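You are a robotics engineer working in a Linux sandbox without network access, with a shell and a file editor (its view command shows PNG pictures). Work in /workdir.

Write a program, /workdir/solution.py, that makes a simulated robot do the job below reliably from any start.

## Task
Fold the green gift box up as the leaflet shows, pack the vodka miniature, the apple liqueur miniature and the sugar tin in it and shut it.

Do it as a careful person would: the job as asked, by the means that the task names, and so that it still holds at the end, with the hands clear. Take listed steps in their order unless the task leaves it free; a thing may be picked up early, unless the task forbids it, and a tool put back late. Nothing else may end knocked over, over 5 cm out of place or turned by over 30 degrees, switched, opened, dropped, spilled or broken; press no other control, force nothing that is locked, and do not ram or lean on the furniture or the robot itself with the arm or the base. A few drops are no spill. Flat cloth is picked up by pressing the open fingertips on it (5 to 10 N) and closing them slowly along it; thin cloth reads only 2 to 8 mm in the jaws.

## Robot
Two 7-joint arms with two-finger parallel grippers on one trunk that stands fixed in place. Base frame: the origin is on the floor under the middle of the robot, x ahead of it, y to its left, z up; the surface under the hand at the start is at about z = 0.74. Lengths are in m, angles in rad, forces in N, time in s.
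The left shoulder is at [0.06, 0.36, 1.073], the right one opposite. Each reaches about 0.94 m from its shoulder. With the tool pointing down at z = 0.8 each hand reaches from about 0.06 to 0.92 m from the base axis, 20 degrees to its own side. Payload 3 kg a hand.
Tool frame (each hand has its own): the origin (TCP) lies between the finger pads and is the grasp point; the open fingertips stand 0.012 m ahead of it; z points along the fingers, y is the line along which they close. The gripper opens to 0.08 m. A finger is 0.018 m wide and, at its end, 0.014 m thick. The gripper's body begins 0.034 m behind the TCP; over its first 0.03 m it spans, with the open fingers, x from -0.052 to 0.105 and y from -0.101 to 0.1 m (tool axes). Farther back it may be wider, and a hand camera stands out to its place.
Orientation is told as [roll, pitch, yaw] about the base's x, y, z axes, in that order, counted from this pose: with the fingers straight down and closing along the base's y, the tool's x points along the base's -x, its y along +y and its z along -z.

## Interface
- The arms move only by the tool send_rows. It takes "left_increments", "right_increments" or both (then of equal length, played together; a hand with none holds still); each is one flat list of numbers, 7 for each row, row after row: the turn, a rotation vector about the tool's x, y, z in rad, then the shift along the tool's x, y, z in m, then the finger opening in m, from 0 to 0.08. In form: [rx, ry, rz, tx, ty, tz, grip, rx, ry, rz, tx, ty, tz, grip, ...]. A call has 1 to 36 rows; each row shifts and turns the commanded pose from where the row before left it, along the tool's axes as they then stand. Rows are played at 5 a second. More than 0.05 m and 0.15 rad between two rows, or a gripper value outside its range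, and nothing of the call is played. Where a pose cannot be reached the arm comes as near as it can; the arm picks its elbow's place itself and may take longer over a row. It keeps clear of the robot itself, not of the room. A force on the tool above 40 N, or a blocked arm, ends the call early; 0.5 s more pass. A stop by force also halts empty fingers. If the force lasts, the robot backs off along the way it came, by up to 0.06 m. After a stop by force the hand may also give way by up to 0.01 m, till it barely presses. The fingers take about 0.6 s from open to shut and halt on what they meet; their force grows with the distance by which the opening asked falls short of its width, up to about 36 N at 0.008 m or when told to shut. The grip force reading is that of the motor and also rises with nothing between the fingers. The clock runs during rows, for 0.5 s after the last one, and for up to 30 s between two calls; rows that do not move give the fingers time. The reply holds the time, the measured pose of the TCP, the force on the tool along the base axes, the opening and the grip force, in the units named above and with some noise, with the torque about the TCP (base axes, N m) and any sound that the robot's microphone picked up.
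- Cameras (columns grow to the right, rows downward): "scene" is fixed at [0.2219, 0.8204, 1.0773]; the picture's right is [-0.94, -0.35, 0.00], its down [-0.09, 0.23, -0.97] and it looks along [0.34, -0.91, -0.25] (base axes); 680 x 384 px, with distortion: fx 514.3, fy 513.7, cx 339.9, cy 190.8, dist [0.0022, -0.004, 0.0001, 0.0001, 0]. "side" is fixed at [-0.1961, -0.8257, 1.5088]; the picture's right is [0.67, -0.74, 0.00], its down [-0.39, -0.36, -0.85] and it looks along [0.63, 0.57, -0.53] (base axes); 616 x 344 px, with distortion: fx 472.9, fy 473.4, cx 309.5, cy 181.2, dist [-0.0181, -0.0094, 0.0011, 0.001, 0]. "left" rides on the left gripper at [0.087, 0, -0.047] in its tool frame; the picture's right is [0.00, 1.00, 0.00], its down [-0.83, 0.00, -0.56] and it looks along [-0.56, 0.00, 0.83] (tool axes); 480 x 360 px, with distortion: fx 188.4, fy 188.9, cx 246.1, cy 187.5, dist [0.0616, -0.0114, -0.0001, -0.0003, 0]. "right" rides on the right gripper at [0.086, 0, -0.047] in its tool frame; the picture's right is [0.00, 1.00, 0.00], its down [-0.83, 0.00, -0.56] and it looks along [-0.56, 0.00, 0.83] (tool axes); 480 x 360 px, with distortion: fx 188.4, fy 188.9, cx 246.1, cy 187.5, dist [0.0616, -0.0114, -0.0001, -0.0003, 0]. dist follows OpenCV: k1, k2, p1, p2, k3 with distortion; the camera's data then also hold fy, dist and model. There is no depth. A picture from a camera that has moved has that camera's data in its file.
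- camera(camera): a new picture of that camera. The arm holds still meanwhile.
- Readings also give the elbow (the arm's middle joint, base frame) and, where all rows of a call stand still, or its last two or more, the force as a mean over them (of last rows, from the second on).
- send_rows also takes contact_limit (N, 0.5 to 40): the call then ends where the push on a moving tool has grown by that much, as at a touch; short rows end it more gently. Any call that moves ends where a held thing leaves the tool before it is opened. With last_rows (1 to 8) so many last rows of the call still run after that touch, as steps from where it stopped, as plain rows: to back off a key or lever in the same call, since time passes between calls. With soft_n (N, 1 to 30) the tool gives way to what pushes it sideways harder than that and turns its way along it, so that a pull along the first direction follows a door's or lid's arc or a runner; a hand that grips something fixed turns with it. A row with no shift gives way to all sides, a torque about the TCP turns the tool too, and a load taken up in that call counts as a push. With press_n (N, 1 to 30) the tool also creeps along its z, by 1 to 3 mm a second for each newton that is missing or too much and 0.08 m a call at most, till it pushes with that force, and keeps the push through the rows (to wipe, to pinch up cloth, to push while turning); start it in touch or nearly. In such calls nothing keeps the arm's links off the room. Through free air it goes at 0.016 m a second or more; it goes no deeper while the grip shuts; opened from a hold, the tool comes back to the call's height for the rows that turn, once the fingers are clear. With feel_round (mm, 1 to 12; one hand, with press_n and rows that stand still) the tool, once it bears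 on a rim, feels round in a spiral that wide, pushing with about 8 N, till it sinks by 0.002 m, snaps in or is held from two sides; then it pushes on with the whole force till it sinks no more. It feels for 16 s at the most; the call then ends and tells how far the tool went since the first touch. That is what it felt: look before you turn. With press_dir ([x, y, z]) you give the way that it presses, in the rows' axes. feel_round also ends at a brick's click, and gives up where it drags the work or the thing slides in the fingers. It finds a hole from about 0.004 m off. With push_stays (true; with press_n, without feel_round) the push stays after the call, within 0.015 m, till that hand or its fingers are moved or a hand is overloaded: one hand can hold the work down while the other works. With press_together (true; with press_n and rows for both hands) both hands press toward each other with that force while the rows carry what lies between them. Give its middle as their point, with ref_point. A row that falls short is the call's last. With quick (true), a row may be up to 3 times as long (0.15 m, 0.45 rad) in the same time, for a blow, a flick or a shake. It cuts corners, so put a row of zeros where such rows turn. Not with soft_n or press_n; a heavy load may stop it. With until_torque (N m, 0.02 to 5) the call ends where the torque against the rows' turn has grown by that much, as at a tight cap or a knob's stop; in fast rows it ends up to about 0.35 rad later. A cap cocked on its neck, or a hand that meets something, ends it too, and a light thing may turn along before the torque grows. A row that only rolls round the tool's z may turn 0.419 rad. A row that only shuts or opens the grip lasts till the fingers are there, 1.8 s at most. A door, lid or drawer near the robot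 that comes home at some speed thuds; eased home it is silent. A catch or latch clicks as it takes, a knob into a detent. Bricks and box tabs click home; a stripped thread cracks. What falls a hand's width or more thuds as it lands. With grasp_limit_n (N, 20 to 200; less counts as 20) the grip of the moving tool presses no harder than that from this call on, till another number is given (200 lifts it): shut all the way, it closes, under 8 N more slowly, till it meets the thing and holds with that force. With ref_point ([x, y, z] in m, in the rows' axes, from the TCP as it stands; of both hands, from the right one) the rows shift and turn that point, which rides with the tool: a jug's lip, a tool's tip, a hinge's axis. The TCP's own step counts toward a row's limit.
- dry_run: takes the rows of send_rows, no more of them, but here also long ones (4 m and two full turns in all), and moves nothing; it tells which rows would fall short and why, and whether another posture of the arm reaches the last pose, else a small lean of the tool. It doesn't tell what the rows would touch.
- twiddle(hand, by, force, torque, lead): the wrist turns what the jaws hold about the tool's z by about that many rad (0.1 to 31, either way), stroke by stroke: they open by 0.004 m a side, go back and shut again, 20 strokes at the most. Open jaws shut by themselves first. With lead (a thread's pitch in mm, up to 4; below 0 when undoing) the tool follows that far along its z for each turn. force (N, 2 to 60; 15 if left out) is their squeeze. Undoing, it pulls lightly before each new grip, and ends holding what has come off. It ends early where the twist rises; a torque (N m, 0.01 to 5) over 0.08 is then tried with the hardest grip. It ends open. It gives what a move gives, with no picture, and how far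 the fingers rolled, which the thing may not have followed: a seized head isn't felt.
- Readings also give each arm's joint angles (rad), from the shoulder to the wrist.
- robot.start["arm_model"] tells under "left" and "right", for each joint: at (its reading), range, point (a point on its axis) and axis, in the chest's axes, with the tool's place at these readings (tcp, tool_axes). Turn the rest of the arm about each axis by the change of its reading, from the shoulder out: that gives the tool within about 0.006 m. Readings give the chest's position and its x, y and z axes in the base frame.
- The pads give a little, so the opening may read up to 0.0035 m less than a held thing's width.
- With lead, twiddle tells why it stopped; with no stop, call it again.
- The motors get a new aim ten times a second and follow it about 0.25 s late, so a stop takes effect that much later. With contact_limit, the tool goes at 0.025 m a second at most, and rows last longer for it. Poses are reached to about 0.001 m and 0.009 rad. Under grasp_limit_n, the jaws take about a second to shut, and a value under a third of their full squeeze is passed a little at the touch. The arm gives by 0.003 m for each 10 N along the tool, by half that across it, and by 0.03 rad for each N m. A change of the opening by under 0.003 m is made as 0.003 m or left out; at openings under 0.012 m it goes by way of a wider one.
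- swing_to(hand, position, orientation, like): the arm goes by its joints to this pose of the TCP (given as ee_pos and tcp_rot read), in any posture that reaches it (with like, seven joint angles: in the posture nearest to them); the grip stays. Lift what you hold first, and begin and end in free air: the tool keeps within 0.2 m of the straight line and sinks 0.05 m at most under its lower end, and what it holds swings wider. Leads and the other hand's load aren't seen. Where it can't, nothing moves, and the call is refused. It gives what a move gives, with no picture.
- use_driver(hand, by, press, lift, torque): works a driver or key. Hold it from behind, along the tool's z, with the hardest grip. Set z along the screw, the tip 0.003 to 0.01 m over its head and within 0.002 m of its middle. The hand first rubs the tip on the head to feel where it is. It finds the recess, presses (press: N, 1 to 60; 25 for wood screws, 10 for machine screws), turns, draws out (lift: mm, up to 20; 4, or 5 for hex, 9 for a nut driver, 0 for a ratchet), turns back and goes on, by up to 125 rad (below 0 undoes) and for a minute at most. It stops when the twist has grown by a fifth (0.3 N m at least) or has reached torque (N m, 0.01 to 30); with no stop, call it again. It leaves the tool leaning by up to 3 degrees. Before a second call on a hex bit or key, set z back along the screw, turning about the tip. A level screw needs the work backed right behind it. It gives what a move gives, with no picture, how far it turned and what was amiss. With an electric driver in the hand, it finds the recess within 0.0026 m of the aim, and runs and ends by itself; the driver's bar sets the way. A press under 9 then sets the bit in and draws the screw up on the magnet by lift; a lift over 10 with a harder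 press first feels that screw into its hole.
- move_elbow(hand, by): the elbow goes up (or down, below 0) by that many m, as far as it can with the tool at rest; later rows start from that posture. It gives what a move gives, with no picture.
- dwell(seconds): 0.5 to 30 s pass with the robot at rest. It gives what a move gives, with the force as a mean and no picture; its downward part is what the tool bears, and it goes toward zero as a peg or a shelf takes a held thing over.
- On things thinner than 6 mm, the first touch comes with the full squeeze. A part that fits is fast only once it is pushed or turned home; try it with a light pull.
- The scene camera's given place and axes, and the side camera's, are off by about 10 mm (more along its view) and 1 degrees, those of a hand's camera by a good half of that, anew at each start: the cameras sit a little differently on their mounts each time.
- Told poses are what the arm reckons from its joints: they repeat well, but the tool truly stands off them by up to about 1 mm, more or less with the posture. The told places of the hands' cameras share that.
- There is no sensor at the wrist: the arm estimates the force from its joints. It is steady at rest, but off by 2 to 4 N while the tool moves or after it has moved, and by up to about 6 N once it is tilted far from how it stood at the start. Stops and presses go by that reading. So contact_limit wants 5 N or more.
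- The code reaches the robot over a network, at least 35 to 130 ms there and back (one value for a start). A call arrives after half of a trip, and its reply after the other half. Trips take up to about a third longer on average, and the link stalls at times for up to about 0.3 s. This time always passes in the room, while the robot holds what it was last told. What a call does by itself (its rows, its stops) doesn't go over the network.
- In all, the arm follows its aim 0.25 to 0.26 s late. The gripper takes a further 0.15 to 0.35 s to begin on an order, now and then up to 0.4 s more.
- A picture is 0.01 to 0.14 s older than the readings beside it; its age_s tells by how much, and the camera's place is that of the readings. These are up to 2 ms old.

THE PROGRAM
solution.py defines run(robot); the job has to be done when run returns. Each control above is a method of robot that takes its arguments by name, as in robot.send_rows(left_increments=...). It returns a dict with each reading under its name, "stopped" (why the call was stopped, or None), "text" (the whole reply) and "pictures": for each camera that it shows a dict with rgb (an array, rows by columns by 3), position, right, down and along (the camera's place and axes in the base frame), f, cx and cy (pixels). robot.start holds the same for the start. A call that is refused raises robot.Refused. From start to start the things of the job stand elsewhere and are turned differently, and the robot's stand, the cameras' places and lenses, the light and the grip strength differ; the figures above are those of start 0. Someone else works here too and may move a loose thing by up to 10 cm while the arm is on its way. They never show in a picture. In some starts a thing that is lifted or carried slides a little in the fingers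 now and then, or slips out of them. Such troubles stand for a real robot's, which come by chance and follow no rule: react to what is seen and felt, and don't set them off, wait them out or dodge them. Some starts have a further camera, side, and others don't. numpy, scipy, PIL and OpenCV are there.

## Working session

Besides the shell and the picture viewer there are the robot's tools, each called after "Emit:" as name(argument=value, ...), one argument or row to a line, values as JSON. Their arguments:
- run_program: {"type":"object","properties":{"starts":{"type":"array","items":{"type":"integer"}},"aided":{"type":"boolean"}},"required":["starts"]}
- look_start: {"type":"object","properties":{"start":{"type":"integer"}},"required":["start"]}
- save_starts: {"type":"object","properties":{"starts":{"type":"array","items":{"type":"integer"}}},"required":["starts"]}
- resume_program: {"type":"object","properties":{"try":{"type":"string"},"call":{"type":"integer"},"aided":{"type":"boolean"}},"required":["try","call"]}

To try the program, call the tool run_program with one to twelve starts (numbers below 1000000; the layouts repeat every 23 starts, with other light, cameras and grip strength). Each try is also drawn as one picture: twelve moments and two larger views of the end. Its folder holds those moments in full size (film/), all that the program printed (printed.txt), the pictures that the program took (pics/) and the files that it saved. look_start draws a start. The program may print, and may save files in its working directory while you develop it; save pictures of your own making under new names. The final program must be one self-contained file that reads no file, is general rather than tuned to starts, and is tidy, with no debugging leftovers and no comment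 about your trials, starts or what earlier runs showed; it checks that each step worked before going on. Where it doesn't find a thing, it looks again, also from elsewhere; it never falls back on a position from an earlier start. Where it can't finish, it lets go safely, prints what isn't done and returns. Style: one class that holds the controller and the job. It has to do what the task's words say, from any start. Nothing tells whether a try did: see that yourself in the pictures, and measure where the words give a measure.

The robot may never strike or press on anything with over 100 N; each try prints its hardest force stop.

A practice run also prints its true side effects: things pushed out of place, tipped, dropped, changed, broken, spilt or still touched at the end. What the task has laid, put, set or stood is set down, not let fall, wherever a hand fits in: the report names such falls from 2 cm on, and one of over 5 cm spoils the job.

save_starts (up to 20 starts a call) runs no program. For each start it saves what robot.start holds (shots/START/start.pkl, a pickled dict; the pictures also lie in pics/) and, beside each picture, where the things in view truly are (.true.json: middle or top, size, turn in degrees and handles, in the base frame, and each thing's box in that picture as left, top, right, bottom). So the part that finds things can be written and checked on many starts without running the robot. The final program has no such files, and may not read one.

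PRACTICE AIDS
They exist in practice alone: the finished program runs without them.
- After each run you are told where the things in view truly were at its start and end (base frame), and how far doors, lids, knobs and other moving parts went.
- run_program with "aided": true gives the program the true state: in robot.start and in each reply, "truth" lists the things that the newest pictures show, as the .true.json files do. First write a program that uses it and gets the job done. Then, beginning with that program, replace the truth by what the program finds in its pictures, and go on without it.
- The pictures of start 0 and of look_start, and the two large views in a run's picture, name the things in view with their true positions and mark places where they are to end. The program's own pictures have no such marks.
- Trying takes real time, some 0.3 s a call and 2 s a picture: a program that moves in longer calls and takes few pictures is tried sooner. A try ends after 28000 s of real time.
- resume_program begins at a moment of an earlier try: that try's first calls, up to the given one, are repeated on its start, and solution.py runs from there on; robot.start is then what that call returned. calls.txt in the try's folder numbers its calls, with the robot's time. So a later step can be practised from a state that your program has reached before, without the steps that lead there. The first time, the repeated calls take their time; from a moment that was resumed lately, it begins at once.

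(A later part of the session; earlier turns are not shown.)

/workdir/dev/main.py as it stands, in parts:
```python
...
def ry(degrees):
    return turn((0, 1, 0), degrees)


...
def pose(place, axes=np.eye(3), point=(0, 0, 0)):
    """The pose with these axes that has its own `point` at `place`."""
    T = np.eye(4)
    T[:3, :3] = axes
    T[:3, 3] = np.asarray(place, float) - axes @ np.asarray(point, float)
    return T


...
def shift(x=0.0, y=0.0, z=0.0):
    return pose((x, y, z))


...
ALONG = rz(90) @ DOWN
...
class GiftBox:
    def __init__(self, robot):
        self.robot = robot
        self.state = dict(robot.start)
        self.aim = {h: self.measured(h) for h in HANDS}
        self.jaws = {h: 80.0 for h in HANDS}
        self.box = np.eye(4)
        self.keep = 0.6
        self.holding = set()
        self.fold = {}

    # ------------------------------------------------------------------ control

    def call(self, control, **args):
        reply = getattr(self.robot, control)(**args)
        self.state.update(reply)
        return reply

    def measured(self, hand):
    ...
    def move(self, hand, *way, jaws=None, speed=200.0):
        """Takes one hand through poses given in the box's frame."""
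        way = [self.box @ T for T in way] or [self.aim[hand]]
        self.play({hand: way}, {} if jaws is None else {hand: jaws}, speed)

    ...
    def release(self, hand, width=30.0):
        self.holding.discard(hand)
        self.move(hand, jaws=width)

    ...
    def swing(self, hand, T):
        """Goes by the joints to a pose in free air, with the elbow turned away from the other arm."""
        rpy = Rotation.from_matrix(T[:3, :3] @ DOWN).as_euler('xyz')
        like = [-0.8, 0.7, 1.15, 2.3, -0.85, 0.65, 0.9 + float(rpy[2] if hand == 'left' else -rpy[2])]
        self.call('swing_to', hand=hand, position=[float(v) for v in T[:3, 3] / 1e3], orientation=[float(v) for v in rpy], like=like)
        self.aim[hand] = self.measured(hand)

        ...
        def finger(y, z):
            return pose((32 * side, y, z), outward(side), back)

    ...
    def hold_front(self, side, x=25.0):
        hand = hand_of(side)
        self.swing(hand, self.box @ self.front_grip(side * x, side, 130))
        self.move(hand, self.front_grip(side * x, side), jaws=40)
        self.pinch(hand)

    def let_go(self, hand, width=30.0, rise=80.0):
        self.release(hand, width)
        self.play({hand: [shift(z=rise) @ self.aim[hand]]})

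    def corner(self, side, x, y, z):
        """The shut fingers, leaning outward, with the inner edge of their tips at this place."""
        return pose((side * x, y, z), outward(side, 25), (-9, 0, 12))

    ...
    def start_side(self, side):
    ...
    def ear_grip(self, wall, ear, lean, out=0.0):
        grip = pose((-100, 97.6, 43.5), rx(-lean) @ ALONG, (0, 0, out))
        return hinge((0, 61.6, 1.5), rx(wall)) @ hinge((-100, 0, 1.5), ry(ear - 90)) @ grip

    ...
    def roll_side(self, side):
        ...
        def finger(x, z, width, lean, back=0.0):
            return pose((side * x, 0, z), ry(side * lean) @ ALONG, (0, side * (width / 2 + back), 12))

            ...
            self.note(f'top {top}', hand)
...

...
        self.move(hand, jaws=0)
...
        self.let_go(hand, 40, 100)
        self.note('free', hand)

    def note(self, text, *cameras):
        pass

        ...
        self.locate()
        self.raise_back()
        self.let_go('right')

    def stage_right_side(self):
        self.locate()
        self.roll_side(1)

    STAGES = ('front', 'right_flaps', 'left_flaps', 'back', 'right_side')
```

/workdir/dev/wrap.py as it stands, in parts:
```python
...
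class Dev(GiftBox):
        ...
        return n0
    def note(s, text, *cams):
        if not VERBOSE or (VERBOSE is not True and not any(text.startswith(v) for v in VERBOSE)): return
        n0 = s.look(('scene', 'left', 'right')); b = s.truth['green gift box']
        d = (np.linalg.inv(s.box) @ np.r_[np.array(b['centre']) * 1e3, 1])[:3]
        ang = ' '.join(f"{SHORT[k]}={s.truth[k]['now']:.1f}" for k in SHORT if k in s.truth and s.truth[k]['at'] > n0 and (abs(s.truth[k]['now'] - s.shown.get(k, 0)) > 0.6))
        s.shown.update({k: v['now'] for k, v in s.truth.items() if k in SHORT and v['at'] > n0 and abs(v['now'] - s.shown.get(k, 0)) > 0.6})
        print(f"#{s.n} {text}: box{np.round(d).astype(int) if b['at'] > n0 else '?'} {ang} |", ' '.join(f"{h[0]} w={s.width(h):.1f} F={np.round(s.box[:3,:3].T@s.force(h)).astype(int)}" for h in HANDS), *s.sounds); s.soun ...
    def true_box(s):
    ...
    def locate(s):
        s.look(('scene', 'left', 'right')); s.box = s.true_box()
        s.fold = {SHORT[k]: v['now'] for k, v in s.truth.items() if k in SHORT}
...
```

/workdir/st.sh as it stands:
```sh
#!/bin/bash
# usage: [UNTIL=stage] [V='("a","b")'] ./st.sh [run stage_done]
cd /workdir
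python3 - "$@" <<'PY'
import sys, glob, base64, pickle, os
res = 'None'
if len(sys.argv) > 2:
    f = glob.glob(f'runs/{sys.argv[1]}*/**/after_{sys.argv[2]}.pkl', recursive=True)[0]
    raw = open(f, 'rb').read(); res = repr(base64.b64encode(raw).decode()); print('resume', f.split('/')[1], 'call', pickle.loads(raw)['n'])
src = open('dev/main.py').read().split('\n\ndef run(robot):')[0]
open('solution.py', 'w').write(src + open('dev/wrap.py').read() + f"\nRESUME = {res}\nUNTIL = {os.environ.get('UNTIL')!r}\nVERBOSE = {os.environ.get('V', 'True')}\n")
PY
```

View /workdir/v/m.png

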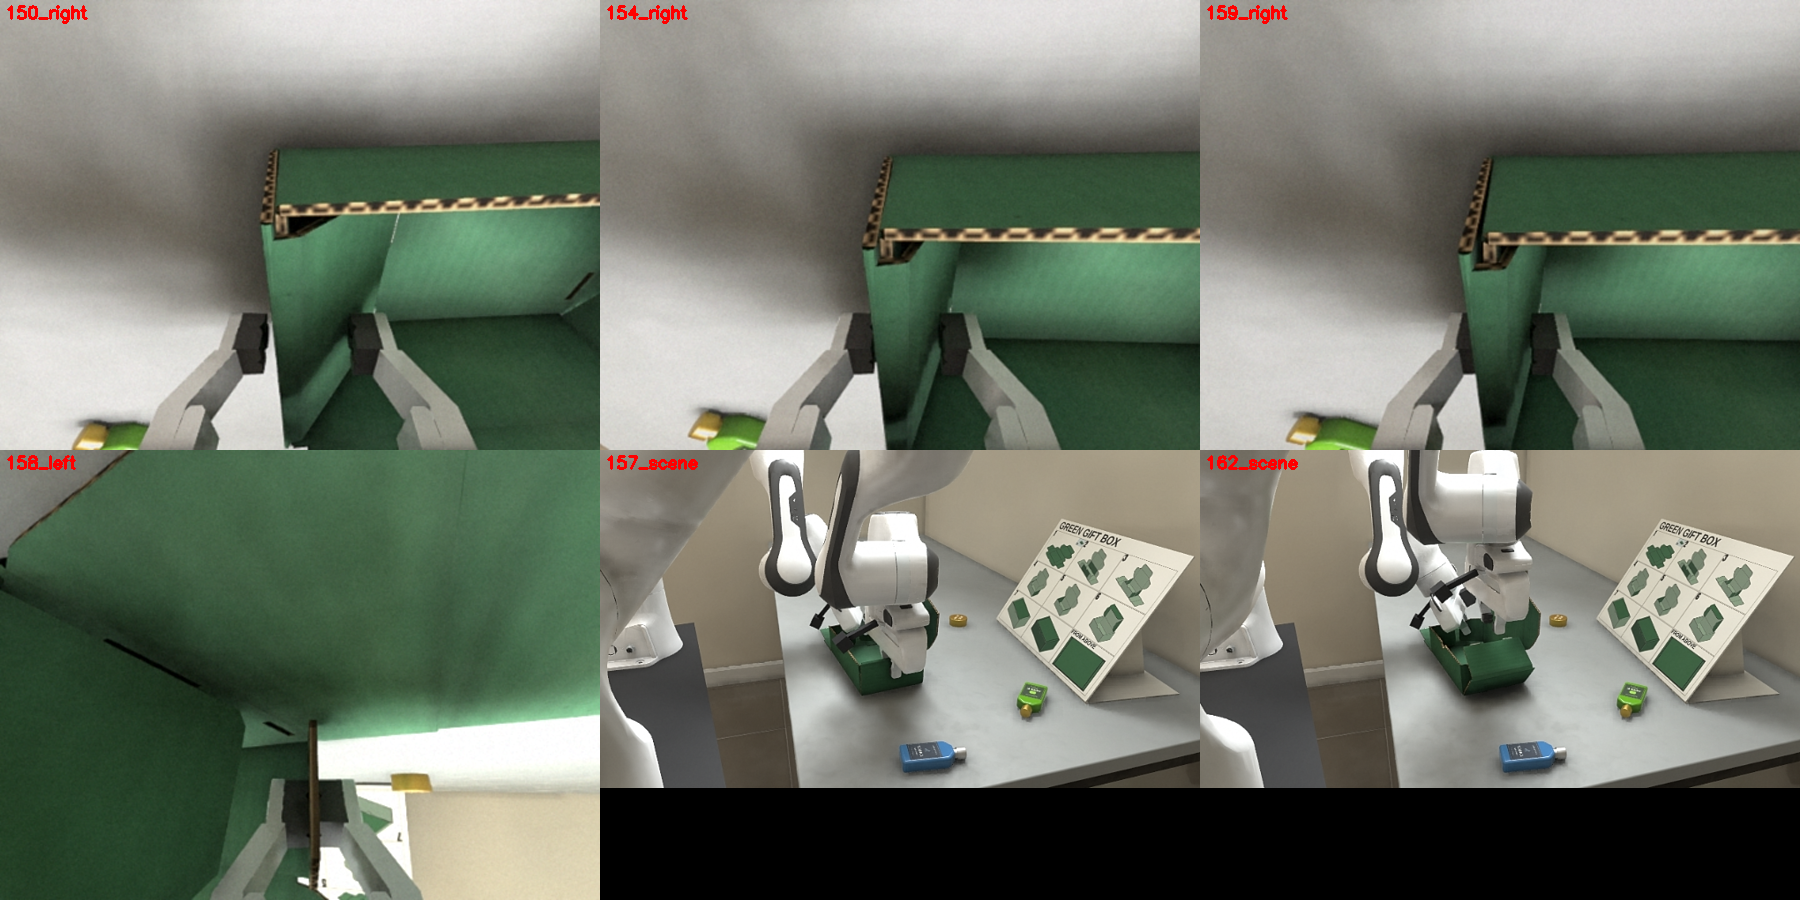

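```bash
cd /workdir && python3 - <<'E'
s=open('dev/main.py').read()
old=s[s.index("        self.move(hand, finger(95, 26, 10, 0), jaws=10, speed=20)"):s.index("        self.note('free', hand)")]
new='''        def squeeze(lean):
            return pose((side * 98.5, 0, 29), ry(side * lean) @ ALONG, (0, 0, 12))

        self.move(hand, squeeze(-2), jaws=20, speed=20)
        self.move(hand, jaws=0)
        self.note('squeezed', hand)
        for lean in (4, 10, 4, -3):
            self.move(hand, squeeze(lean), speed=20)
            self.note(f'lean {lean}', hand)
        self.let_go(hand, 40, 100)
'''
s=s.replace(old,new)
open('dev/main.py','w').write(s)
w=open('dev/wrap.py').read()
w=w.replace("""box{np.round(d).astype(int)} {ang}""","""box{np.round(d).astype(int) if b['at'] > n0 else '?'} {ang}""")
open('dev/wrap.py','w').write(w)
E
V='("top 80","squ","lean","free")' ./st.sh 046 back
```

```text
resume 046_start22 call 103
```

Emit:
resume_program(
  try="046_start22",
  call=103,
  aided=true,
)

```text
start 22: the program ran to its end; ended at 254 s after 39 calls; force stops 0; side effects: gift box left back ear is still touched; picture: runs/047_start22/film.png
truly, at the start (base frame, m): green gift box middle [0.477, 0.067, 0.741], turned -93.0 degrees; vodka miniature middle [0.439, -0.247, 0.75], turned -108.0 degrees; green gift box inside top [0.481, 0.067, 0.743], turned -93.0 degrees; apple liqueur miniature middle [0.673, -0.192, 0.75], turned 126.0 degrees; sugar tin middle [0.775, 0.191, 0.749], turned -144.0 degrees; green gift box left lid wing middle [0.669, 0.171, 0.741], turned to 0.0 degrees (shut 90.0, open 0.0); green gift box left back ear middle [0.576, 0.189, 0.741], turned to 0.0 degrees (shut 90.0, open 0.0); green gift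 box lid middle [0.661, 0.056, 0.741], turned to -0.0 degrees (shut 90.0, open 0.0); green gift box back wall middle [0.57, 0.061, 0.741], turned to -0.0 degrees (shut 90.0, open 0.0); green gift box right inner wall middle [0.465, -0.137, 0.741], turned to 0.0 degrees (shut 90.0, open 0.0); green gift box left outer wall middle [0.485, 0.202, 0.741], turned to 0.0 degrees (shut 90.0, open 0.0); green gift box left wall top middle [0.487, 0.236, 0.741], turned to 0.0 degrees (shut 90.0, open 0.0); green gift box right back ear middle [0.561, -0.066, 0.741], turned to 0.0 degrees (shut 90.0, open 0.0); green gift box left inner wall middle [0.489, 0.271, 0.741], turned to 0.0 degrees (shut 90.0, open 0.0); green gift box right wall top middle [0.467, -0.103, 0.741], turned to 0.0 degrees (shut 90.0, open 0.0); green gift box tuck flap middle [0.749, 0.051, 0.741], turned to -0.0 degrees (shut 90.0, open 0.0)
truly, at the end (base frame, m): green gift box middle [0.483, 0.067, 0.742], turned -93.0 degrees; vodka miniature middle [0.439, -0.247, 0.75], turned -108.0 degrees; green gift box inside top [0.487, 0.067, 0.743], turned -93.0 degrees; apple liqueur miniature middle [0.673, -0.192, 0.75], turned 126.0 degrees; sugar tin middle [0.775, 0.191, 0.749], turned -144.0 degrees; green gift box left back ear middle [0.526, 0.177, 0.773], turned to 64.3 degrees (shut 90.0, open 0.0); green gift box left outer wall middle [0.49, 0.202, 0.742], turned to 0.4 degrees (shut 90.0, open 0.0); green gift box left front ear middle [0.452, 0.171, 0.773], turned to 85.2 degrees (shut 90.0, open 0.0); green gift box left wall top middle [0.491, 0.237, 0.742], turned to -0.2 degrees (shut 90.0, open 0.0); green gift box right lid wing middle [0.544, -0.051, 0.866], turned to 0.0 degrees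 (shut 90.0, open 0.0); green gift box right inner wall middle [0.478, -0.043, 0.805], turned to 56.9 degrees (shut 90.0, open 0.0); green gift box left lid wing middle [0.555, 0.179, 0.865], turned to 0.1 degrees (shut 90.0, open 0.0); green gift box right wall top middle [0.476, -0.074, 0.795], turned to 57.5 degrees (shut 90.0, open 0.0); green gift box left inner wall middle [0.493, 0.271, 0.742], turned to -0.3 degrees (shut 90.0, open 0.0); green gift box right front ear middle [0.442, -0.033, 0.774], turned to 85.5 degrees (shut 90.0, open 0.0); green gift box right back ear middle [0.513, -0.036, 0.773], turned to 86.7 degrees (shut 90.0, open 0.0)
truly, parts that move: green gift box left lid wing turns from 90 (shut) to 0 (open) degrees: 0 at the start, 0 to 0.1 on the way, 0.1 at the end; green gift box left back ear turns from 90 (shut) to 0 (open) degrees: 0 at the start, 0 to 88.6 on the way, 64.3 at the end; green gift box lid turns from 90 (shut) to 0 (open) degrees: -0 at the start, -0 to 0.1 on the way, -0 at the end; green gift box back wall turns from 90 (shut) to 0 (open) degrees: -0 at the start, -0 to 87.3 on the way, 87.3 at the end; green gift box right inner wall turns from 90 (shut) to 0 (open) degrees: 0 at the start, 0 to 97.1 on the way, 56.9 at the end; green gift box left outer wall turns from 90 (shut) to 0 (open) degrees: 0 at the start, 0 to 0.4 on the way, 0.4 at the end; green gift box left wall top turns from 90 (shut) to 0 (open) degrees: 0 at the start, -0.3 to 0 on the way, -0.2 at the end; green gift box right back ear turns from 90 (shut) to 0 (open) degrees: 0 at the start, 0 to 90 on the way, 86.7 at the end
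#116 top 80: box[ 0 -1  1] rfe=89.9 rbe=89.9 ro=90.3 rt=99.2 ri=59.8 | l w=3.0 F=[3 0 5] r w=26.6 F=[-2  2  0]
#121 squeezed: box[ 1 -1  1] ro=89.1 rt=95.3 ri=66.6 | l w=3.0 F=[3 1 4] r w=20.5 F=[-4 -2  7]
#125 lean 4: box[ 1 -1  1] rt=83.6 ri=83.3 | l w=3.0 F=[3 0 4] r w=16.3 F=[-4  0  9]
#129 lean 10: box[ 1 -1  1] rt=76.9 ri=93.3 | l w=3.0 F=[4 1 4] r w=14.4 F=[ 0 -2  9]
#133 lean 4: box[ 1 -1  1]  | l w=3.0 F=[4 0 4] r w=14.4 F=[-3  0  5]
#137 lean -3: box[ 1 -1  1] ro=90.4 rt=73.5 ri=97.1 | l w=3.0 F=[3 0 4] r w=15.6 F=[-1  1  7]
#142 free: box[1 0 2] lbe=64.3 rfe=85.5 rbe=86.7 rt=57.5 ri=56.9 | l w=3.0 F=[3 1 4] r w=39.9 F=[-1  0  0]
== right_side done at call 142, t=254.2
```

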